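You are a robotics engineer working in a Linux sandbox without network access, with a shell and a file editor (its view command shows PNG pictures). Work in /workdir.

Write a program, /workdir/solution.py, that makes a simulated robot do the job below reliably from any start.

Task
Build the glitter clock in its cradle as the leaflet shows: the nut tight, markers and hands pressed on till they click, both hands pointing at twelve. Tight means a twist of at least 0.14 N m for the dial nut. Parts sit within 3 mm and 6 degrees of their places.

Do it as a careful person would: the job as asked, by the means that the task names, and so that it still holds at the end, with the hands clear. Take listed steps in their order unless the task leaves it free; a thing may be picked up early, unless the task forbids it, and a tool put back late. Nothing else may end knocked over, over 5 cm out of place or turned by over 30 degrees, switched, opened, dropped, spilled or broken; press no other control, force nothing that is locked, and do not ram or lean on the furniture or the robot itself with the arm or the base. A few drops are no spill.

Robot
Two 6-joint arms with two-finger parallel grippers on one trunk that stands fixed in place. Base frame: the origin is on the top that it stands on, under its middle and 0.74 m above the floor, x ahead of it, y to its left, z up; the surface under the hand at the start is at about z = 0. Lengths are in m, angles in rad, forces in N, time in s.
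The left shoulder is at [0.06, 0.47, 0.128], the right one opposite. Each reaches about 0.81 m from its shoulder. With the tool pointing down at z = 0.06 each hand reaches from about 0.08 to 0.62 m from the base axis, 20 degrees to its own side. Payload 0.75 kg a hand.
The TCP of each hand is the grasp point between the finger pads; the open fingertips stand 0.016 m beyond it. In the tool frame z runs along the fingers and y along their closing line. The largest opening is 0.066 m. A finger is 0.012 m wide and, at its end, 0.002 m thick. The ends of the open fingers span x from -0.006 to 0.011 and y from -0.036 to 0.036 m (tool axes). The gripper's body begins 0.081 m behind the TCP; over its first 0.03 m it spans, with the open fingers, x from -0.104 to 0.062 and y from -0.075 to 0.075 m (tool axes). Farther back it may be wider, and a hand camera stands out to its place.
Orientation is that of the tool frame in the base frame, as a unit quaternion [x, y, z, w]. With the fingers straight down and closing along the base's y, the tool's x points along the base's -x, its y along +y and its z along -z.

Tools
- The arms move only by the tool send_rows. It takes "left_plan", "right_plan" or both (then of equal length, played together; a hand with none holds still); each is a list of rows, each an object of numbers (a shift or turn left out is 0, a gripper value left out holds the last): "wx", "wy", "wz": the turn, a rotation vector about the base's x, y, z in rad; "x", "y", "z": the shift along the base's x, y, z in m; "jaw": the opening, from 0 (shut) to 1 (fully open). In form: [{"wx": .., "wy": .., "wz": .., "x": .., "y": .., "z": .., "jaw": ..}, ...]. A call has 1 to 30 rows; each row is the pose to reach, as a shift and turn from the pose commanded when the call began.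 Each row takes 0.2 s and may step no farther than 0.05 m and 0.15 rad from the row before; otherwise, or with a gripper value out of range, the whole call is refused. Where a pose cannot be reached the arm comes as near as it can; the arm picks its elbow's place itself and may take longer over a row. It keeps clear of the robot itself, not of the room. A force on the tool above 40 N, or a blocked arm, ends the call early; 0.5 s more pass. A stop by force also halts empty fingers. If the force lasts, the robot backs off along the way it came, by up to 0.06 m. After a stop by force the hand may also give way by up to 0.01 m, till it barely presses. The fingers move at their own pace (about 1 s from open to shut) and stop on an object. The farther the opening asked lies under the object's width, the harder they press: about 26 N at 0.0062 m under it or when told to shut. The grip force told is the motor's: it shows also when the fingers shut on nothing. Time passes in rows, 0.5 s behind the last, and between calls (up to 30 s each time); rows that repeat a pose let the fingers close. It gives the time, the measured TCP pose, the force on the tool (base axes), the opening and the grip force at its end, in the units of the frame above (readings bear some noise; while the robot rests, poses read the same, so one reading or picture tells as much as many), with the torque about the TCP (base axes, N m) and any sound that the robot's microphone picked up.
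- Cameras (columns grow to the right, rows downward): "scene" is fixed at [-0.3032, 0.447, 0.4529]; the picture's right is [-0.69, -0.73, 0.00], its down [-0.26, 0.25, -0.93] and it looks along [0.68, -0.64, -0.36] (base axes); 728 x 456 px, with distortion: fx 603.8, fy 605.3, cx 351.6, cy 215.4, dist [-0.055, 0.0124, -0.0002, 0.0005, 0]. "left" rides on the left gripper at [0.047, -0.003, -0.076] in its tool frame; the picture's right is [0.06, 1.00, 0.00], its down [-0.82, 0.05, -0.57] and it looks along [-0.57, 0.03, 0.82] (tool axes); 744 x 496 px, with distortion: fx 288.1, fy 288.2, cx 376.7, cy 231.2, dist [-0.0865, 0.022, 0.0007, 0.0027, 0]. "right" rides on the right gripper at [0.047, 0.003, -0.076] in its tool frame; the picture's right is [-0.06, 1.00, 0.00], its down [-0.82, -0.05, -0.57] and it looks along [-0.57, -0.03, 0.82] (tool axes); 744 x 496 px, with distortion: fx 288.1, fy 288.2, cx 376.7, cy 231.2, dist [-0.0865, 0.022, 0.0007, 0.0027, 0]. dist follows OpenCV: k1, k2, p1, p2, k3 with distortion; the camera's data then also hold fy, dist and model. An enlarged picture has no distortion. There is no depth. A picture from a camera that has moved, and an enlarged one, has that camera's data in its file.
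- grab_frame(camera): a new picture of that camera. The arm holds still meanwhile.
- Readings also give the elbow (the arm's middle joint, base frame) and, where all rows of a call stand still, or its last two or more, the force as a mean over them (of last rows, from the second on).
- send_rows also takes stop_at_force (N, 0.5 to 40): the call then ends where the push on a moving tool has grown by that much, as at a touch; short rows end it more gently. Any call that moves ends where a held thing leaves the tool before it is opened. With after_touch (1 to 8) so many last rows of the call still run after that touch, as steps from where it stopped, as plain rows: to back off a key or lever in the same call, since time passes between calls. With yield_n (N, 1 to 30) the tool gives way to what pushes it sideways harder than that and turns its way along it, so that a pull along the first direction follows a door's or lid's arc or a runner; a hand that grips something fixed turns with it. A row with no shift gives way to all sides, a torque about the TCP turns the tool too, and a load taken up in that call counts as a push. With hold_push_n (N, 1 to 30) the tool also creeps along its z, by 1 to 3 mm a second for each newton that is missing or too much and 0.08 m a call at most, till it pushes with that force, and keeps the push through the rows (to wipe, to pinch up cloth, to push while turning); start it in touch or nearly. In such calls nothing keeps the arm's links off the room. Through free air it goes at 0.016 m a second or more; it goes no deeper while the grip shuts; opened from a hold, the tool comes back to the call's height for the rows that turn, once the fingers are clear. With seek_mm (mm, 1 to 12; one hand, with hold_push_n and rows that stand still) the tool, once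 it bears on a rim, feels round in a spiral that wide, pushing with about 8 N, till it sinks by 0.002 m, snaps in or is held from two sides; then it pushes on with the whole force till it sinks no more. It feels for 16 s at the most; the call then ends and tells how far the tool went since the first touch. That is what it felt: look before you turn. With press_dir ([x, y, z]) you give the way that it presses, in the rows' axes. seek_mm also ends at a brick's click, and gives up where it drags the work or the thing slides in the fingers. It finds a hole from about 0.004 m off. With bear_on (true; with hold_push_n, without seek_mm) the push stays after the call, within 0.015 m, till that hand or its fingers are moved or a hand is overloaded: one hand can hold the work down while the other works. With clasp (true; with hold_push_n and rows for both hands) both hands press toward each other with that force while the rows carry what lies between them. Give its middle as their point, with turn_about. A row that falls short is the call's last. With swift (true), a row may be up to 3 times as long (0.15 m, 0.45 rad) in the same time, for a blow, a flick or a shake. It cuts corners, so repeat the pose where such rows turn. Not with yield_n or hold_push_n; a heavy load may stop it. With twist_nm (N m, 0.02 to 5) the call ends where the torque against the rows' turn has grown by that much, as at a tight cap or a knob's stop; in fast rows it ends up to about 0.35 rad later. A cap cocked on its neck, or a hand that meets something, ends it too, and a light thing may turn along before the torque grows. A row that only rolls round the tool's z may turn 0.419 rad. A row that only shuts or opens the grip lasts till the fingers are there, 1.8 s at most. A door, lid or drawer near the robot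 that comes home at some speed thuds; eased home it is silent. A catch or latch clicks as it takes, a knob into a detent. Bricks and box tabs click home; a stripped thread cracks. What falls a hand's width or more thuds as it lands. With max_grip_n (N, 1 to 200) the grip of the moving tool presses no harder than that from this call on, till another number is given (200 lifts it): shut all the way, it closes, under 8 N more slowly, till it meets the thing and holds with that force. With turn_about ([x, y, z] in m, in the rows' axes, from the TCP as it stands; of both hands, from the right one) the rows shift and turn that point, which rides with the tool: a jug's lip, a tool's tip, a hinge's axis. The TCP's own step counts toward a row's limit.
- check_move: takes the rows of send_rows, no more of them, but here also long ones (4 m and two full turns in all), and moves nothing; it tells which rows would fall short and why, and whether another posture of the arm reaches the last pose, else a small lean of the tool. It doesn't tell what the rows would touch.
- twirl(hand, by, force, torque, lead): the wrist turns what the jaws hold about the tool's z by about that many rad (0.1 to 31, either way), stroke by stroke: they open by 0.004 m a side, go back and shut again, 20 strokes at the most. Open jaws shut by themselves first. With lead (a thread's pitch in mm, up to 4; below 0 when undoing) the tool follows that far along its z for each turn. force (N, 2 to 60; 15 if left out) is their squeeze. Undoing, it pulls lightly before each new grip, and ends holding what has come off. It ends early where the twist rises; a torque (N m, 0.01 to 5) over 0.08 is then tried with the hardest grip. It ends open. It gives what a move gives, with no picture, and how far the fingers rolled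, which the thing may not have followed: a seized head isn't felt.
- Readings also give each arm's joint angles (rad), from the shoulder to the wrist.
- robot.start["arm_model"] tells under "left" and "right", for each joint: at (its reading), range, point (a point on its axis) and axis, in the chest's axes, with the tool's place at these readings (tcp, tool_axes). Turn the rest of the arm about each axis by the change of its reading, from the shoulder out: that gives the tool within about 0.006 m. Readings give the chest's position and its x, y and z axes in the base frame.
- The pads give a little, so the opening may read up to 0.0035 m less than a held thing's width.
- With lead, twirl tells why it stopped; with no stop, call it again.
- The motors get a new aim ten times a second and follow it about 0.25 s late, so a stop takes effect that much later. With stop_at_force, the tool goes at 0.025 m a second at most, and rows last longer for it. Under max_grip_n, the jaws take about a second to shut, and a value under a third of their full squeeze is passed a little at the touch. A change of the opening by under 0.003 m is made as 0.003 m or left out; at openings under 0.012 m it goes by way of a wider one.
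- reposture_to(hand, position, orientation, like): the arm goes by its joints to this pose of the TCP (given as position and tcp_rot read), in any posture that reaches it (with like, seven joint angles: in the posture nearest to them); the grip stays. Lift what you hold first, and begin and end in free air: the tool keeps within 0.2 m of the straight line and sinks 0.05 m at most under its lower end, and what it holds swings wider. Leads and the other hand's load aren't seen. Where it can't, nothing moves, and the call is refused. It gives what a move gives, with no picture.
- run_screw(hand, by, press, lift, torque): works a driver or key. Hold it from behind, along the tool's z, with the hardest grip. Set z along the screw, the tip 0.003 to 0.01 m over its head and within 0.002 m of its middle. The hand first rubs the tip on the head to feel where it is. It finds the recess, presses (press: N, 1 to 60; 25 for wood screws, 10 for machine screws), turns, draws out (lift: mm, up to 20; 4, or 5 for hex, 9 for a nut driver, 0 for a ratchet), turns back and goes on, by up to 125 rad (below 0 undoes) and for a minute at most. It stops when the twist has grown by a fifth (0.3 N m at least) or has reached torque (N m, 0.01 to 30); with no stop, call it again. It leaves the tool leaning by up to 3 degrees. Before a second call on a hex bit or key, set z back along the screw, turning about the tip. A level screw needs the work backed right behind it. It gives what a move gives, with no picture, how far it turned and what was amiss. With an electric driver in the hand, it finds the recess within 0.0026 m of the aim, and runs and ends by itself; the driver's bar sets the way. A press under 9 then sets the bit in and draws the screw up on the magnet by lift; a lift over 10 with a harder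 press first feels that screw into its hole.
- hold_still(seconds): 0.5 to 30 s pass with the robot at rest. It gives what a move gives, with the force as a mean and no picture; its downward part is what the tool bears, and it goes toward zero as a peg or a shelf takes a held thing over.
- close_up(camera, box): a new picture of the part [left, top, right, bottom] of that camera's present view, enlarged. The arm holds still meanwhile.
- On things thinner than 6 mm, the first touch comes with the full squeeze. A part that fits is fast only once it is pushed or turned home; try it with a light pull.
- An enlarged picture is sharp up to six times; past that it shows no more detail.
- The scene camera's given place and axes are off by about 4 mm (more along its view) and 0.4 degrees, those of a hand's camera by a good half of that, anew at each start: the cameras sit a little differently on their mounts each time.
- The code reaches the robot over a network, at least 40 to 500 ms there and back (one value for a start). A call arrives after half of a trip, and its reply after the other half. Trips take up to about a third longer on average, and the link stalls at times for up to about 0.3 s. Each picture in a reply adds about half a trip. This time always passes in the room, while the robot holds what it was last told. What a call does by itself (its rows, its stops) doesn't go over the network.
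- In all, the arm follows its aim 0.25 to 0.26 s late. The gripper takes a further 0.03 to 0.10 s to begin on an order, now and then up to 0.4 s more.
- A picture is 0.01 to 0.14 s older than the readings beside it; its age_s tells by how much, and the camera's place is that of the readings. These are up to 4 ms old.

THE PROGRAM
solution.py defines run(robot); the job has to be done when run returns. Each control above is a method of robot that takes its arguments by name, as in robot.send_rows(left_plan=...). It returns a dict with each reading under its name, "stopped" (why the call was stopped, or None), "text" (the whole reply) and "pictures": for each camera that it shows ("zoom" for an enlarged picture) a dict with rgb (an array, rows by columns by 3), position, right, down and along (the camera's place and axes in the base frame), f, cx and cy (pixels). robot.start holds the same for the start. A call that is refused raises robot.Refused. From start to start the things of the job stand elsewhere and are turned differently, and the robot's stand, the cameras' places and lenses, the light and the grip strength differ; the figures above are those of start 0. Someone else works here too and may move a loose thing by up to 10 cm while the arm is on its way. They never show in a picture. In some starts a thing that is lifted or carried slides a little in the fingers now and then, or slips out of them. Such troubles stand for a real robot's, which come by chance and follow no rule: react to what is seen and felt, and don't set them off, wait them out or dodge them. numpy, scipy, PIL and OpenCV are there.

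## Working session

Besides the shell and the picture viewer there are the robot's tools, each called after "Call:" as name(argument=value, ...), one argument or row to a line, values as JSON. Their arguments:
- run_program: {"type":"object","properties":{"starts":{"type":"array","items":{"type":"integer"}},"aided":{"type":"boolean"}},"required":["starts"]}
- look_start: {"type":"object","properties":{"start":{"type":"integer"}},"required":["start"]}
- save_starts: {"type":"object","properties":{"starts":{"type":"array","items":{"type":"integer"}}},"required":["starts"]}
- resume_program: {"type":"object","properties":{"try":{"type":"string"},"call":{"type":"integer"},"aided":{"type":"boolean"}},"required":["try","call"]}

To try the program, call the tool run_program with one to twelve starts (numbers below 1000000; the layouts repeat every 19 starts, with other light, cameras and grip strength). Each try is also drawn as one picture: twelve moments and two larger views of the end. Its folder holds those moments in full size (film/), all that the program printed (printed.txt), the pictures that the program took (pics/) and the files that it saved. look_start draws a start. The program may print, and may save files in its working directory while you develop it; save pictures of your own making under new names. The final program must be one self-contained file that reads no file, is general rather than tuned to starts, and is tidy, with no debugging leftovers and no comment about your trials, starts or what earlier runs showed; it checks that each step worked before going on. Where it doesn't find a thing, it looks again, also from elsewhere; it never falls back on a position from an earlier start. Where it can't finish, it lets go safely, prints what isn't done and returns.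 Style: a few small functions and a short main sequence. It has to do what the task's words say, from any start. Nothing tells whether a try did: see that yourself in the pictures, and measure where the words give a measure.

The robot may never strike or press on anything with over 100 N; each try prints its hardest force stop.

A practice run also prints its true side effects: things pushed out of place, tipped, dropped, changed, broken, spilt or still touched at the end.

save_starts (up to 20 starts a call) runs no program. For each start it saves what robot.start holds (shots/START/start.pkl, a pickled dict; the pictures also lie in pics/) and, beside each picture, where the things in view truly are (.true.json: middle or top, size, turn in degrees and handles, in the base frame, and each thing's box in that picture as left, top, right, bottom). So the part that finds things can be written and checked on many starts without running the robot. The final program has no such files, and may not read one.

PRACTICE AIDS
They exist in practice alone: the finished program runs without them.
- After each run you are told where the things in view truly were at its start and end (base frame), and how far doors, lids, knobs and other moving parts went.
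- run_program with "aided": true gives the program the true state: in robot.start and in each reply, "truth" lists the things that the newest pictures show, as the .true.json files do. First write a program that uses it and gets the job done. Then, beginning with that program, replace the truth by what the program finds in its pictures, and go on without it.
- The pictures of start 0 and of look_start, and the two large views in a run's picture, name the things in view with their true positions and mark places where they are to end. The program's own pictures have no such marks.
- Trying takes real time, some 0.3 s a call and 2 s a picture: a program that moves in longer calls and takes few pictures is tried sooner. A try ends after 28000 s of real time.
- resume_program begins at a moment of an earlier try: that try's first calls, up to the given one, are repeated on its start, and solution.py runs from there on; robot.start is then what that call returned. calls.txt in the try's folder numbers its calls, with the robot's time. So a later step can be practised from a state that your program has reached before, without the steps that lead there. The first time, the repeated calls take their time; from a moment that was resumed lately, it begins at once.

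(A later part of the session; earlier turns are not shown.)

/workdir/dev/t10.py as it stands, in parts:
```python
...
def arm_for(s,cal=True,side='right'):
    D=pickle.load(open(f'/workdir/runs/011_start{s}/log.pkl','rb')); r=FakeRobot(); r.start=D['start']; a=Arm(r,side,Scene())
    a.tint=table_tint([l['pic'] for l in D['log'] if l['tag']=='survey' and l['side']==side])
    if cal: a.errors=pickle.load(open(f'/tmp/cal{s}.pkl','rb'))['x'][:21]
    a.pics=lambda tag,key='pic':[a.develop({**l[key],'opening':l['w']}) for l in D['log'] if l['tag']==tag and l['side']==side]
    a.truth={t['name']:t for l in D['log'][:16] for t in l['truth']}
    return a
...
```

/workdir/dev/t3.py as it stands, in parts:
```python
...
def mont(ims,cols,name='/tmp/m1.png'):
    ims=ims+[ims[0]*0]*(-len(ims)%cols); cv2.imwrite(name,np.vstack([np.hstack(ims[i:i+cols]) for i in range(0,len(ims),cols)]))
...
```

```bash
cd /workdir; cat dev/t1.py; cat dev/d1.py; cat dev/t10.py; cat dev/mont.py; cat dev/t3.py
```

```text
import sys,pickle; sys.path.insert(0,'/workdir/dev/src'); sys.path.insert(0,'/workdir/dev')
from a_geom import *
import reg,vw
np.set_printoptions(precision=4,suppress=True,linewidth=170)
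SH=dict(right=np.array([0.06,-0.47,0.128]),left=np.array([0.06,0.47,0.128]))
def campose(c): return pose(c['position'],Rotation.from_matrix(np.array([c['right'],c['down'],c['along']]).T).as_matrix())
def true_tool(q,sh,x):
    F=link_frames(q,sh); tip=F[-1][...,:3,3]; sag=np.zeros_like(q)
    for j in range(1,5):
        sag[...,j]=x[10+j]*np.cross(F[j][...,:3,LINKS[j][0]],tip-F[j-1][...,:3,3])[...,2]
    return pose(sh)@from_vector(np.r_[x[:5],0])@link_frames(q+x[5:11]+sag,np.zeros(3))[-1]
PRI=np.r_[[.008]*3,[.01]*2,[.05]*6,[.03]*4,[.004]*3,[.005]*3]
if __name__=='__main__':
  tpl=np.load('/workdir/dev/tpl.npy'); tpl=reg.band(tpl) if tpl.ndim==3 else tpl.astype(np.float32)
  for s in map(int,sys.argv[1:]):
    D=pickle.load(open(f'runs/011_start{s}/log.pkl','rb')); st=D['start']
    M=inv(pose(st['right_position'],Rotation.from_quat(st['right_tcp_rot']).as_matrix()))@campose(st['pictures']['right'])
    L=[l for l in D['log'] if l['tag']=='dial']; t=[t for l in L for t in l['truth'] if t['name'].startswith('gl')][0]
    T0=pose(np.array(t['centre'])+[0,0,.005])@spin(2,np.radians(t['yaw'])); Q=[];O=[]
    for l in L:
        v=vw.V(l['zoom']); best=(None,0,0)
        for dx,dy in[(0,0),(1,0),(-1,0),(0,1),(0,-1),(1,1),(-1,-1),(1,-1),(-1,1)]:
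            r=reg.register(v,pose((dx*.02,dy*.02,0))@T0,tpl)
            if r[1]>best[1]: best=r
            if best[1]>60: break
        if best[1]>40: Q.append(solve_joints(v.T0@inv(M),SH['right'])); O.append(inv(v.T0)@best[0])
    Q=np.array(Q);O=np.array(O)
    def f(x):
        C=true_tool(Q,SH['right'],x)@M@from_vector(x[15:21]); obj=pose((T0[0,3]+x[21],T0[1,3]+x[22],.055))@spin(2,x[23]+np.radians(t['yaw']))
        return np.r_[(to_vector(inv(C@O)@obj)/[.0003,.0003,.0003,.001,.001,.001]).ravel(),x[:21]/PRI,x[21:]/[.0005,.0005,.005]]
    r=least_squares(f,np.zeros(24),x_scale=np.r_[PRI,.001,.001,.01]); print(s,len(Q),'rms',np.sqrt((r.fun[:6*len(Q)].reshape(-1,6)**2).mean(0))); print(r.x*1e3)
    pickle.dump(dict(x=r.x,M=M),open(f'/tmp/cal{s}.pkl','wb'))
import sys,pickle; sys.path.insert(0,'/workdir/dev/src')
from a_geom import *
class A:
    def __init__(s,robot,side):
        s.r=robot; s.side=side; s.sh=np.array([0.06,0.47 if side=='left' else -0.47,0.128]); s.upd(robot.start); s.log=[]
    def upd(s,r):
        s.last=r; s.T=pose(r[s.side+'_position'],Rotation.from_quat(r[s.side+'_tcp_rot']).as_matrix()); s.q=solve_joints(s.T,s.sh)
    def to(s,q,hold=6,jaw=None):
        for n in range(1,200):
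            P=link_frames(np.linspace(s.q,q,n+1),s.sh)[-1]; d=difference(P[1:],P[:-1])
            if norm(d[:,:3],axis=1).max()<0.045 and norm(d[:,3:],axis=1).max()<0.14: break
        P=np.concatenate([P]+[P[-1:]]*hold)
        for i in range(0,len(P)-1,20):
            rows=[dict(zip(('x','y','z','wx','wy','wz'),map(float,v))) for v in difference(P[i+1:i+21],P[i])]
            if jaw is not None: rows[0]['jaw']=jaw
            r=s.r.send_rows(**{s.side+'_plan':rows}); s.upd(r)
            if r['stopped']: print('STOP',s.side,r['stopped'],q); return
    def go(s,T,**k):
        q=solve_joints(T,s.sh)
        if not(np.all(q>JOINT_LOW) and np.all(q<JOINT_HIGH)): return False
        s.to(q,**k); return True
    def rec(s,tag,target=None,half=None):
        r=s.r.grab_frame(camera=s.side); c=r['pictures'][s.side]; z=None
        if target is not None:
            X=np.array([c['right'],c['down'],c['along']])@(np.array(target)-c['position']); u,v=X[:2]/X[2]*288+[c['cx'],c['cy']]; h=half*288/X[2]
            z=s.r.close_up(camera=s.side,box=[int(b) for b in[max(0,u-h*1.3),max(0,v-h),min(743,u+h*1.3),min(495,v+h)]])['pictures']['zoom']
        s.log.append(dict(tag=tag,side=s.side,T=s.T,pic=c,zoom=z,truth=r.get('truth'),w=s.last[s.side+'_width'])); return c
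    def az(s,p): return np.arctan2(p[1]-s.sh[1],p[0]-s.sh[0])
    def view(s,target,dist,dyaw,tilt,off=0):
        """ray from camera to target is tilt from vertical; target appears off degrees below the picture's middle"""
        R=downward(s.az(target)+dyaw*DEG,(tilt-35-off)*DEG); a=(35+off)*DEG
        c=np.array(target)-dist*(R[:3,:3]@[-np.sin(a),0,np.cos(a)])
        T=pose(c-R[:3,:3]@[0.047,0,-0.076],R[:3,:3])
        pts=moved(T,np.array([[-0.11,0,-0.1],[0,0.08,-0.1],[0,-0.08,-0.1],[0,0,0.016],[0.07,0,-0.08],[0,0,-0.25]]))
        if pts[:,0].max()>0.53 or pts[:,1].min()<-0.6 or pts[:,2].min()<target[2]+0.03 or np.hypot(pts[:,0],pts[:,1]).min()<0.1: return False
        q=solve_joints(T,s.sh)
        if s.side=='right' and -0.47+0.3*np.sin(q[1])*np.sin(q[0])<-0.58: return False
        return s.go(T)
def green(c):
    im=c['rgb'].astype(float); m=(im[...,1]>im[...,0]*1.15)&(im[...,1]>im[...,2]*1.0)&(im[...,1]>50)
    v,u=np.nonzero(m)
    if len(u)<500: return None
    d=np.c_[(u-c['cx'])/288,(v-c['cy'])/288,np.ones(len(u))]@np.array([c['right'],c['down'],c['along']]); P=np.array(c['position'])-d*(c['position'][2]/d[:,2:])
    return len(u),(np.percentile(P,5,0)+np.percentile(P,95,0))/2
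def run(robot):
    L,R=A(robot,'left'),A(robot,'right'); g=[]
    for w,r,z,p in[(-65,0.36,0.27,-10),(-45,0.40,0.27,0),(-75,0.30,0.27,-10)]:
        if L.go(pose(L.sh+[r*np.cos(w*DEG),r*np.sin(w*DEG),z-0.128])@downward(w*DEG,p*DEG)): g.append(green(L.rec('survey')))
    tray=max([x for x in g if x],key=lambda x:x[0])[1]; print('tray',tray)
    VS=[(0.26,0,10,10),(0.22,70,25,10),(0.3,-70,20,15),(0.25,0,50,15),(0.2,140,30,5),(0.2,-140,30,5),(0.36,0,30,0),(0.2,-40,45,10),(0.2,40,45,10),(0.18,0,5,15)]
    for v in VS:
        if L.view(tray,*v): L.rec('tray',tray,0.13)
    L.go(pose((0.3,0.45,0.25))@downward(0))
    for w,r,z,p in[(0,0.25,0.28,-15),(35,0.27,0.28,-15),(60,0.28,0.25,-30),(75,0.33,0.25,-30),(70,0.42,0.25,-10),(48,0.42,0.27,0),(-15,0.3,0.25,10)]:
        if R.go(pose(R.sh+[r*np.cos(w*DEG),r*np.sin(w*DEG),z-0.128])@downward(w*DEG,p*DEG)): R.rec('survey')
    tr={}
    for t in robot.start['truth']+[t for l in L.log+R.log for t in l['truth']]: tr[t['name']]=np.array(t['centre'])
    for name,P,h in[('dial',tr['glitter clock dial'],0.11),('cradle',tr['clock cradle'],0.12),('tray',tray,0.13)]:
        for v in VS:
            if R.view(P,*v): R.rec(name,P,h)
    R.go(pose((0.3,-0.2,0.2))@downward(45*DEG))
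    print([sum(l['tag']==t for l in a.log) for a in(L,R) for t in('survey','tray','dial','cradle')])
    st={k:v for k,v in robot.start.items()}
    pickle.dump(dict(start=st,log=L.log+R.log),open('log.pkl','wb'))
from t5 import *
import d_scene,c_arm; from d_scene import *
class FakeRobot: pass
def arm_for(s,cal=True,side='right'):
    D=pickle.load(open(f'/workdir/runs/011_start{s}/log.pkl','rb')); r=FakeRobot(); r.start=D['start']; a=Arm(r,side,Scene())
    a.tint=table_tint([l['pic'] for l in D['log'] if l['tag']=='survey' and l['side']==side])
    if cal: a.errors=pickle.load(open(f'/tmp/cal{s}.pkl','rb'))['x'][:21]
    a.pics=lambda tag,key='pic':[a.develop({**l[key],'opening':l['w']}) for l in D['log'] if l['tag']==tag and l['side']==side]
    a.truth={t['name']:t for l in D['log'][:16] for t in l['truth']}
    return a
if __name__=='__main__':
  ims=[]
  for s in(0,3,9,13,16):
    a=arm_for(s,False); S=a.pics('survey'); t0=time.time()
    for shape,level,n in((DIAL,.045,'glitter clock dial'),(CRADLE,0,'clock cradle'),(MOVEMENT,0,'clock movement'),(TRAY,0,None)):
        fs=[(i,f) for i,p in enumerate(S) for f in spot(p,shape,level,[15,15,10,4,4,15])]
        t=a.truth.get(n,dict(centre=[0,0],yaw=0))
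        print(s,shape.name,' '.join(f'{i}:({f.pose[0,3]*1e3-t["centre"][0]*1e3:.0f},{f.pose[1,3]*1e3-t["centre"][1]*1e3:.0f},{wrapped(heading(f.pose)-t["yaw"]*DEG)/DEG:.0f}) m{f.match:.2f} s{f.support:.0f}' for i,f in fs))
        if shape is DIAL: dial=Thing(DIAL,max((f for _,f in fs),key=lambda f:f.support).pose)
    t1=time.time(); a.scene.chart(S,dial); print(t1-t0,time.time()-t1); sc=a.scene
    ims.append(cv2.resize(np.stack([255*(sc.room<=0),np.clip(sc.free*4000,0,255),255*(sc.cloth==0)],-1).astype(np.uint8).transpose(1,0,2)[::-1],None,fx=1.5,fy=1.5))
  mont(ims,5)
  a=arm_for(0); p=a.pics('survey')[2]; im=np.clip(p.rgb*1.5,0,255).astype(np.uint8)[:,:,::-1].copy(); im[p.clear==0,2]=150
  cv2.imwrite('/tmp/m1.png',np.vstack([cv2.imread('/tmp/m1.png'),np.hstack([im,np.zeros((496,1800-744,3),np.uint8)])]))
import sys,cv2,numpy as np,glob
# mont.py out cols scale [r] files...
out,cols,sc=sys.argv[1],int(sys.argv[2]),float(sys.argv[3]); fs=sys.argv[4:]
rot=fs[0]=='r'
if rot: fs=fs[1:]
ims=[]
for f in fs:
    im=cv2.imread(f)
    if rot: im=im[::-1,::-1].copy()
    im=cv2.resize(im,None,fx=sc,fy=sc,interpolation=cv2.INTER_AREA if sc<1 else cv2.INTER_CUBIC)
    cv2.putText(im,f.split('/')[-1][:-4],(3,14),0,0.5,(0,0,255),1); ims.append(im)
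h=max(i.shape[0] for i in ims); w=max(i.shape[1] for i in ims)
rows=(len(ims)+cols-1)//cols
M=np.zeros((rows*h,cols*w,3),np.uint8)
for k,i in enumerate(ims): M[k//cols*h:k//cols*h+i.shape[0],k%cols*w:k%cols*w+i.shape[1]]=i
cv2.imwrite(out,M)
from t1 import *
from b_vision import *
import time
def tint_of(pics):
    px=np.vstack([cv2.blur(c['rgb'].astype(np.float32),(3,3))[:170:4,::4].reshape(-1,3) for c in pics])+3; px=px[px[:,1]>np.percentile(px[:,1],30)]
    ch=np.log(px[:,[0,2]]/px[:,1:2]); H,a,b=np.histogram2d(*ch.T,bins=[np.arange(-.3,.5,.02),np.arange(-.7,.2,.02)]); i,j=np.unravel_index(cv2.GaussianBlur(H,(0,0),1).argmax(),H.shape)
    m=np.hypot(ch[:,0]-a[i]-.01,ch[:,1]-b[j]-.01)<.06; r,b=np.exp(np.median(ch[m],0)); return np.array([r,1,b])
def pictures(s,tag,key='zoom',side='right'):
    D=pickle.load(open(f'/workdir/runs/011_start{s}/log.pkl','rb')); c=pickle.load(open(f'/tmp/cal{s}.pkl','rb')); x,M=c['x'],c['M']; out=[]
    tint=tint_of([l['pic'] for l in D['log'] if l['tag']=='survey' and l['side']==side])
    for l in D['log']:
        if l['tag']==tag and l['side']==side:
            tool=true_tool(solve_joints(campose(l[key])@inv(M),SH[side]),SH[side],x); p=Picture(l[key],tool@M@from_vector(x[15:21]),tint); p.truth=l['truth']; p.tool=tool; out.append(p)
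    return out
def draw(p,shape,T,reach=1,count=160,size=None):
    im=np.clip(p.rgb*150/p.white[1],0,255).astype(np.uint8)[:,:,::-1].copy(); im[p.clear==0,2]+=40
    pts,n,mk=contour(p,shape,T,count); uv=p.project(moved(T,pts)); sh,cl,shown=find_edges(p,shape.material,uv,n,mk,reach*MM*p.pixels_per_metre(T[:3,3]))
    for a,b,c,d in zip(uv,n,sh,cl):
        cv2.circle(im,tuple(int(v) for v in a*16),24,(0,255,0) if d>.3 else (0,0,255),-1,cv2.LINE_AA,4)
        if d>.3: cv2.line(im,tuple(int(v) for v in a*16),tuple(int(v) for v in (a+b*c*10)*16),(255,255,0),1,cv2.LINE_AA,4)
    return im if size is None else cv2.resize(im,size,interpolation=cv2.INTER_AREA)
def mont(ims,cols,name='/tmp/m1.png'):
    ims=ims+[ims[0]*0]*(-len(ims)%cols); cv2.imwrite(name,np.vstack([np.hstack(ims[i:i+cols]) for i in range(0,len(ims),cols)]))
def start_pose(P,shape):
    if shape is TRAY:
        p=P[0]; v,u=np.nonzero(cv2.erode((p.likeness(green)>.5).astype(np.uint8),np.ones((3,3)))); c,wh,a=cv2.minAreaRect(p.on_level(np.c_[u,v][::5],.005)[:,:2].astype(np.float32))
        return pose((*c,0))@spin(2,(a+90*(wh[0]>wh[1]))*DEG)
    t=[t for t in P[0].truth if t['name'].endswith(shape.name)][0]
    return pose((*t['centre'][:2],.045*(shape is DIAL)))@spin(2,np.radians(t['yaw']))
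if __name__=='__main__':
    s=int(sys.argv[1]); ims=[]
    for shape in(CRADLE,DIAL,TRAY):
        P=pictures(s,shape.name); T=start_pose(P,shape); t0=time.time()
        F=Fit(P,shape,T,[10,10,10,5,5,10],[8,4,2,1,1],320); print(shape.name,to_vector(inv(T)@F.pose)*1e3,F.match,F.in_view,time.time()-t0)
        for p in P:
            f=Fit([p],shape,F.pose,[10,10,10,5,5,10],[4,2,1,1],320); print('   ',np.round(to_vector(inv(F.pose)@f.pose)*1e3,2),np.round(np.sqrt(np.diag(inv(f.information+np.eye(6))))*1e3,2),round(f.match,2))
        ims+=[draw(p,shape,F.pose,1,240,(620,460)) for p in P[:4:3]]
    mont(ims,3)
```

View /workdir/start0/pics/000_scene.png

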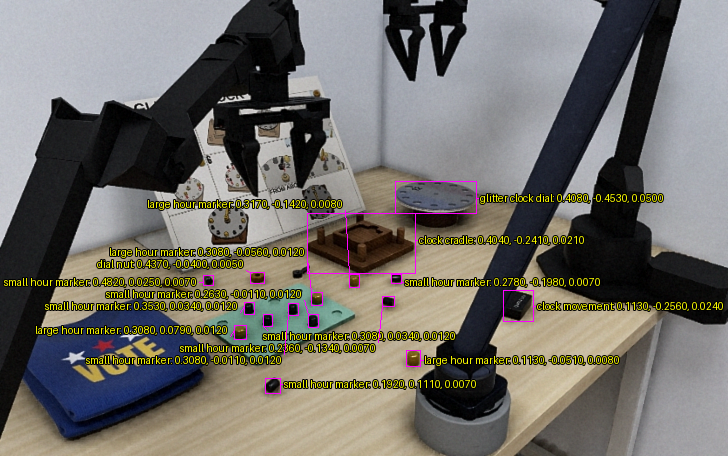

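```bash
cd /workdir; head -c 3500 /tmp/sum.txt; cat dev/t5.py; cat dev/t6.py
```

```text
== start 0 [0.2903, 0.0053, 0.2178] [0.2664, -0.2331, 0.3359] [0.0001, -0.0, 0.1279]
   clock cradle [0.404, -0.241, 0.021] [0.14, 0.14, 0.042] yaw -178.0 tilt 0 [0.0, 0.042] 
   clock movement [0.113, -0.256, 0.024] [0.056, 0.066, 0.048] yaw -76.0 tilt 0 [0.0, 0.049] 
   dial nut [0.437, -0.04, 0.005] [0.022, 0.022, 0.009] yaw -122.0 tilt 0 [0.0, 0.009] 
   glitter clock dial [0.408, -0.453, 0.05] [0.16, 0.16, 0.01] yaw -84.0 tilt 0 [0.045, 0.055] 
   large hour marker [0.113, -0.051, 0.008] [0.016, 0.016, 0.016] yaw 40.0 tilt 0 [0.0, 0.016] 
   large hour marker [0.308, -0.056, 0.012] [0.016, 0.016, 0.016] yaw -90.0 tilt 0 [0.004, 0.02] 
   large hour marker [0.308, 0.079, 0.012] [0.016, 0.016, 0.016] yaw -90.0 tilt 0 [0.004, 0.02] 
   large hour marker [0.317, -0.142, 0.008] [0.016, 0.016, 0.016] yaw 90.0 tilt 0 [0.0, 0.016] 
   small hour marker [0.192, 0.111, 0.007] [0.013, 0.013, 0.016] yaw 105.0 tilt 90 [0.0, 0.013] 
   small hour marker [0.236, -0.134, 0.007] [0.013, 0.013, 0.016] yaw 20.0 tilt 90 [0.0, 0.013] 
   small hour marker [0.263, -0.011, 0.012] [0.013, 0.013, 0.016] yaw -90.0 tilt 0 [0.004, 0.02] 
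   small hour marker [0.278, -0.198, 0.007] [0.013, 0.013, 0.016] yaw -131.0 tilt 90 [0.0, 0.013] 
   small hour marker [0.308, -0.011, 0.012] [0.013, 0.013, 0.016] yaw -90.0 tilt 0 [0.004, 0.02] 
   small hour marker [0.308, 0.034, 0.012] [0.013, 0.013, 0.016] yaw -90.0 tilt 0 [0.004, 0.02] 
   small hour marker [0.353, 0.034, 0.012] [0.013, 0.013, 0.016] yaw -90.0 tilt 0 [0.004, 0.02] 
   small hour marker [0.482, 0.025, 0.007] [0.013, 0.013, 0.016] yaw -17.0 tilt 90 [0.0, 0.013] 
== start 1 [0.3507, 0.0516, 0.2181] [0.3126, -0.2784, 0.3003] [0.0, 0.0001, 0.1279]
   clock cradle [0.411, -0.211, 0.021] [0.14, 0.14, 0.042] yaw -12.0 tilt 0 [0.0, 0.042] 
   clock movement [0.146, -0.276, 0.024] [0.056, 0.066, 0.048] yaw 57.0 tilt 0 [0.0, 0.049] 
   dial nut [0.481, -0.083, 0.005] [0.022, 0.022, 0.009] yaw 160.0 tilt 0 [0.0, 0.009] 
   glitter clock dial [0.349, -0.424, 0.05] [0.16, 0.16, 0.01] yaw -95.0 tilt 0 [0.045, 0.055] 
   large hour marker [0.263, 0.034, 0.012] [0.016, 0.016, 0.016] yaw -90.0 tilt 0 [0.004, 0.02] 
   large hour marker [0.273, -0.123, 0.008] [0.016, 0.016, 0.016] yaw -121.0 tilt 0 [0.0, 0.016] 
   large hour marker [0.308, 0.079, 0.012] [0.016, 0.016, 0.016] yaw -90.0 tilt 0 [0.004, 0.02] 
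   large hour marker [0.353, -0.011, 0.012] [0.016, 0.016, 0.016] yaw -90.0 tilt 0 [0.004, 0.02] 
   small hour marker [0.124, -0.111, 0.007] [0.013, 0.013, 0.016] yaw 24.0 tilt 90 [0.0, 0.013] 
   small hour marker [0.172, 0.055, 0.007] [0.013, 0.013, 0.016] yaw -145.0 tilt 90 [0.0, 0.013] 
   small hour marker [0.237, -0.162, 0.007] [0.013, 0.013, 0.016] yaw -11.0 tilt 90 [0.0, 0.013] 
   small hour marker [0.299, -0.043, 0.013] [0.013, 0.013, 0.016] yaw 29.0 tilt 90 [0.004, 0.022] 
   small hour marker [0.308, 0.034, 0.012] [0.013, 0.013, 0.016] yaw -90.0 tilt 0 [0.004, 0.02] 
   small hour marker [0.353, 0.034, 0.012] [0.013, 0.013, 0.016] yaw -90.0 tilt 0 [0.004, 0.02] 
   small hour marker [0.4, 0.065, 0.007] [0.013, 0.013, 0.016] yaw 91.0 tilt 90 [0.0, 0.013] 
   small hour marker [0.406, -0.09, 0.007] [0.013, 0.013, 0.016] yaw 102.0 tilt 90 [0.0, 0.013] 
== start 2 [0.2894, 0.0183, 0.218] [0.2861, -0.3425, 0.2691] [-0.0002, -0.0, 0.1281]
   clock cradle [0.303, -0.224, 0.021] [0.14, 0.14, 0.042] yaw 167.0 tilt 0 [0.0, 0.042] 
   clock movement [0.104, -0.326, 0.024] [0.056, 0.066, 0.048] yaw 115.0 tilt 0 [0.0, from t4 import *
import json,glob
def runpics(run,s,names,side='right'):
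    c=pickle.load(open(f'/tmp/cal{s}.pkl','rb')); x,M=c['x'],c['M']; out=[]
    D=pickle.load(open(f'/workdir/runs/011_start{s}/log.pkl','rb')); tint=tint_of([l['pic'] for l in D['log'] if l['tag']=='survey' and l['side']==side])
    for n in names:
        d=json.load(open(f'/workdir/runs/{run}_start{s}/pics/{n}.json')); d['rgb']=cv2.imread(f'/workdir/runs/{run}_start{s}/pics/{n}.png')[:,:,::-1]
        tool=true_tool(solve_joints(campose(d)@inv(M),SH[side]),SH[side],x); p=Picture(d,tool@M@from_vector(x[15:21]),tint); p.tool=tool; out.append(p)
    return out
def rect(p,T,half,res):
    g=np.arange(-half,half+res/2,res); X,Y=np.meshgrid(g,-g); return p.sample(p.project(moved(T,np.stack([X,Y,0*X],-1))))*150/p.white[1]
def grid(im,half,res,step=0.005):
    im=np.clip(im,0,255).astype(np.uint8)[:,:,::-1].copy()
    for g in np.arange(-int(half/step),int(half/step)+1)*step:
        k=min(int(round((g+half)/res)),len(im)-1); c=(0,255,0) if abs(g)>1e-9 else (0,0,255); im[k,::4]=c; im[::4,k]=c
    return im
if __name__=='__main__':
    print(open('/workdir/runs/005_start0/pics/035_zoom.json').read()[:600])
    P=runpics('005',0,['035_zoom','040_zoom'])
    mk=lambda w,c,h,tw,tl,tc:Shape('m',black,[slab(w,w,c,(0,h)),slab(tw,20,tc,(0,h),at=(0,w/2+tl-10))])
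    T=pose((.113,-.256,0))@spin(2,-76*DEG)@pose((0,-.005,0))
    x,T=fit_dims(mk,[56,3,14,18,10,3],[(P,T)],[10,10,1,1,1,10],(4,3,2,1),7); T=T[0]; print(to_vector(T)*1e3)
    ims=[draw(p,mk(*x),T,1,200,(620,420)) for p in P]
    # shaft profile: vertical plane through the shaft facing camera 2
    c=P[1].camera[:3,3]-T[:3,3]; V=pose(T[:3,3]+[0,0,.03])@spin(2,np.arctan2(c[1],c[0])+np.pi/2)@spin(0,np.pi/2); print('elev',np.degrees(np.arctan2(c[2]-.03,np.hypot(*c[:2]))))
    ims.append(cv2.resize(grid(rect(P[1],V,.025,.0001),.025,.0001),(620,420)))
    Q=pictures(0,'tray')+pictures(0,'cradle')
    for p0 in([.40,-.115],[.49,.05]):
        pass
    a=runpics('005',0,['064_zoom','069_zoom'])
    im=np.median([rect(p,pose((.45,-.03,.002)),.13,.0004) for p in Q[:8]],0); ims.append(cv2.resize(grid(im,.13,.0004,.02),(620,620))[100:520])
    mont(ims,2)
from t5 import *
def blobs(p,material,height):
    mask=((p.likeness(material)>.5)&(p.clear>0)).astype(np.uint8); out=[]
    ground=(np.maximum(p.likeness(table),p.likeness(green))>.5)
    for c in cv2.findContours(mask,cv2.RETR_EXTERNAL,cv2.CHAIN_APPROX_NONE)[0]:
        if cv2.contourArea(c)<25: continue
        P=p.on_level(c[:,0],height); xy=P[:,:2].astype(np.float32); (cx,cy),wh,a=cv2.minAreaRect(xy)
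        m=cv2.drawContours(np.zeros_like(mask),[c],0,1,-1); ring=(cv2.dilate(m,np.ones((11,11)))>cv2.dilate(m,np.ones((5,5))))
        out.append(dict(c=np.array([cx,cy]),size=np.sort(wh)*1e3,area=cv2.contourArea(xy)*1e6,ring=ground[ring].mean(),xy=xy,red=np.median(p.likeness(lambda r,b,l:r,p.rgb[m>0])),tilt=np.degrees(np.arctan2(norm(P.mean(0)[:2]-p.camera[:2,3]),p.camera[2,3]))))
    return out
if __name__=='__main__':
  for s in (0,):
    for i,p in enumerate(pictures(s,'survey','pic')):
        for mat in(black,gold):
            for b in blobs(p,mat,.006):
                if b['ring']>.5 and i in(2,3,4): print(i,mat.__name__,np.round(b['c'],3),np.round(b['size']),round(b['area']),round(b['ring'],2),round(b['red'],2),round(b['tilt']))
  ims=[]
  for s in(0,3,16):
    S=pictures(s,'survey','pic'); Q=pictures(s,'tray')+pictures(s,'cradle')
    for mat in(black,gold):
        B=[b for p in S for b in blobs(p,mat,.003) if b['ring']>.7 and b['size'][1]>35 and b['size'][0]<24]; b=min(B,key=lambda b:b['tilt'])
        xy=b['xy']-b['c']; d=np.linalg.svd(xy-xy.mean(0))[2][0]; t=xy@d; w=np.abs(xy@[-d[1],d[0]]); d=d if w[t<0].max()>w[t>0].max() else -d
        T=pose((*(b['c']-d*(b['size'][1]/2-7.5)*MM),0))@spin(2,np.arctan2(d[1],d[0])-np.pi/2); print(s,mat.__name__,to_vector(T))
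        V=[p for p in Q if p.shows(p.project(moved(T,np.array([[0,-.012,0],[0,.05,0]])))).all() and p.likeness(mat,p.sample(p.project(moved(T,np.array([[[0,.02,.002]]]))))).max()>.5]
        V.sort(key=lambda p:norm((p.camera[:3,3]-T[:3,3])[:2])/p.camera[2,3]); print(len(V))
        if V: ims.append(grid(rect(V[0],T@pose((0,.02,.002)),.035,.00015),.035,.00015))
  mont(ims,4)
```

```bash
cd /workdir; cat dev/t11.py; python3 - <<'E'
import re,numpy as np
rows={}
for l in open('/tmp/sum.txt'):
    m=re.match(r'\s+(.*?) \[(.*?)\] \[(.*?)\] yaw (\S+) tilt (\S+)',l)
    if m: rows.setdefault(m[1],[]).append([float(x) for x in m[2].split(',')]+[float(m[4]),float(m[5])])
for k,v in rows.items():
    v=np.array(v); print(k,len(v),v.min(0),v.max(0))
import matplotlib
E
cat runs/011_start0/calls.txt | head -8; ls runs/011_start0
```

```text
from t10 import *
a=arm_for(0,False); d0=a.robot.start['pictures']['right']
G=np.array([(x,y,0) for x in np.arange(0,.57,.02) for y in np.arange(-.62,.21,.02) if np.hypot(x-.06,y+.47)>.11 and np.hypot(x,y)>.06 and (x<.5 or y>-.2 or y<-.4)])
C=[]
for w in range(-20,95,10):
  for r in(.25,.3,.35,.4,.45,.5,.55):
    for z in(.22,.28):
      for p in(-30,-15,0,15):
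        T=pose(a.shoulder+[r*np.cos(w*DEG),r*np.sin(w*DEG),z-.128])@downward(w*DEG,p*DEG); q=solve_joints(T,a.shoulder)
        if not((q>JOINT_LOW).all() and (q<JOINT_HIGH-.15).all()) or q[1]<-.2: continue
        B=moved(T,np.vstack([BODY,finger_points(.066,1),finger_points(.066,-1)]))
        if (B[:,0]-.3*B[:,2]).max()>.38 and B[:,1].min()<.1 or B[:,1].min()<-.6 or np.hypot(B[:,0],B[:,1]).min()<.1: continue
        P=Picture(d0,T@a.mount,fingers=[moved(T,finger_points(.066,s,.004)) for s in(-1,1)]); uv=P.project(G)
        sl=np.arctan2(norm(G[:,:2]-P.camera[:2,3],axis=1),P.camera[2,3]); ok=P.shows(uv)&P.shows(uv+15)&P.shows(uv-15)&((G-P.camera[:3,3])@P.camera[:3,2]>.1)
        C.append(((w,r,z,p),ok*ramp(sl,50*DEG,25*DEG)))
print(len(C)); sel=[]; 
def val(idx): 
    S=np.sort(np.array([C[i][1] for i in idx]+[G[:,0]*0]),0); return (np.sqrt(S[-1])+.3*S[-2]).mean()
for k in range(7): sel.append(max(range(len(C)),key=lambda i:val(sel+[i])))
for it in range(2):
    for k in range(7): sel[k]=max(range(len(C)),key=lambda i:val(sel[:k]+sel[k+1:]+[i]))
print(sorted(C[i][0] for i in sel),val(sel)); best=np.max([C[i][1] for i in sel],0); print((best<.2).sum(),len(G),G[best<.2][:,:2].round(2).tolist())
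clock cradle 19 [ 2.68e-01 -3.48e-01  2.10e-02 -1.78e+02  0.00e+00] [ 4.11e-01 -1.93e-01  2.10e-02  1.70e+02  0.00e+00]
clock movement 19 [ 6.30e-02 -4.26e-01  2.40e-02 -1.05e+02  0.00e+00] [ 2.50e-01 -1.94e-01  2.40e-02  1.73e+02  0.00e+00]
dial nut 19 [ 3.65e-01 -2.00e-01  5.00e-03 -1.79e+02  0.00e+00] [ 4.97e-01 -1.40e-02  5.00e-03  1.60e+02  0.00e+00]
glitter clock dial 19 [ 2.47e-01 -5.54e-01  5.00e-02 -1.17e+02  0.00e+00] [ 4.30e-01 -3.82e-01  5.00e-02 -6.90e+01  0.00e+00]
large hour marker 76 [ 1.01e-01 -2.17e-01  8.00e-03 -1.80e+02  0.00e+00] [4.65e-01 8.40e-02 1.20e-02 1.75e+02 0.00e+00]
small hour marker 152 [ 6.10e-02 -2.67e-01  7.00e-03 -1.78e+02  0.00e+00] [5.17e-01 1.11e-01 1.50e-02 1.70e+02 9.00e+01]
1 3.7 s send_rows
2 4.0 s grab_frame
3 6.9 s send_rows
4 7.2 s grab_frame
5 10.3 s send_rows
6 10.6 s grab_frame
7 15.0 s send_rows
8 15.3 s grab_frame
calls.txt
film
film.png
log.pkl
pics
printed.txt
solution.pyTraceback (most recent call last):
  File "<stdin>", line 8, in <module>
ModuleNotFoundError: No module named 'matplotlib'
```

```bash
cd /workdir/dev; export OMP_NUM_THREADS=1 OPENBLAS_NUM_THREADS=1; sed -e 's/range(7)/range(8)/g' -e 's/np.sqrt(S\[-1\])+.3\*S\[-2\]/np.minimum(S[-1],.25)*6+S[-1]*.5+.3*np.sqrt(S[-2])/' -e 's/(.25,.3,.35/(.2,.25,.3,.35/' t11.py > t12.py; time python3 t12.py
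```

```text
114
[(-10, 0.25, 0.22, -15), (-10, 0.3, 0.28, 0), (40, 0.25, 0.22, -15), (50, 0.3, 0.28, 0), (50, 0.5, 0.28, 15), (60, 0.45, 0.28, 0), (70, 0.25, 0.22, -15), (70, 0.5, 0.28, 15)] 2.002638119317184
70 1078 [[0.0, -0.62], [0.0, -0.6], [0.0, -0.58], [0.0, -0.36], [0.0, -0.34], [0.0, -0.32], [0.0, -0.12], [0.02, -0.62], [0.02, -0.6], [0.02, -0.58], [0.02, -0.36], [0.02, -0.34], [0.02, -0.32], [0.04, -0.62], [0.04, -0.6], [0.04, -0.58], [0.04, -0.36], [0.04, -0.34], [0.06, -0.62], [0.06, -0.6], [0.06, -0.36], [0.06, -0.34], [0.08, -0.62], [0.08, -0.6], [0.08, -0.58], [0.08, -0.36], [0.1, -0.62], [0.1, -0.6], [0.1, -0.58], [0.1, -0.36], [0.12, -0.62], [0.12, -0.6], [0.12, -0.58], [0.14, -0.62], [0.14, -0.6], [0.14, -0.58], [0.14, -0.56], [0.14, -0.38], [0.16, -0.56], [0.16, -0.54], [0.16, -0.52], [0.16, -0.42], [0.16, -0.4], [0.16, 0.2], [0.18, -0.5], [0.18, -0.48], [0.18, -0.46], [0.18, -0.44], [0.18, 0.2], [0.2, 0.18], [0.2, 0.2], [0.44, 0.2], [0.46, 0.18], [0.46, 0.2], [0.48, 0.18], [0.48, 0.2], [0.5, 0.18], [0.5, 0.2], [0.52, 0.16], [0.52, 0.18], [0.52, 0.2], [0.54, 0.14], [0.54, 0.16], [0.54, 0.18], [0.54, 0.2], [0.56, -0.42], [0.56, 0.14], [0.56, 0.16], [0.56, 0.18], [0.56, 0.2]]
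real	0m1.431s
user	0m1.185s
sys	0m0.195s
```

```bash
cd /workdir/dev; export OMP_NUM_THREADS=1 OPENBLAS_NUM_THREADS=1; cat > /tmp/a.py <<'E'
import sys; sys.path.insert(0,'/workdir/dev')
from t10 import *
ims=[]
for s in (0,3,13):
    a=arm_for(s); P=a.pics('cradle','zoom'); t=a.truth['clock cradle']
    for p in (P[0],P[2]):
        ims.append(cv2.resize(np.clip(p.rgb*200/p.white[1],0,255).astype(np.uint8)[:,:,::-1],(600,440)))
mont(ims,3)
E
python3 /tmp/a.py
```

```text
(no output)
```

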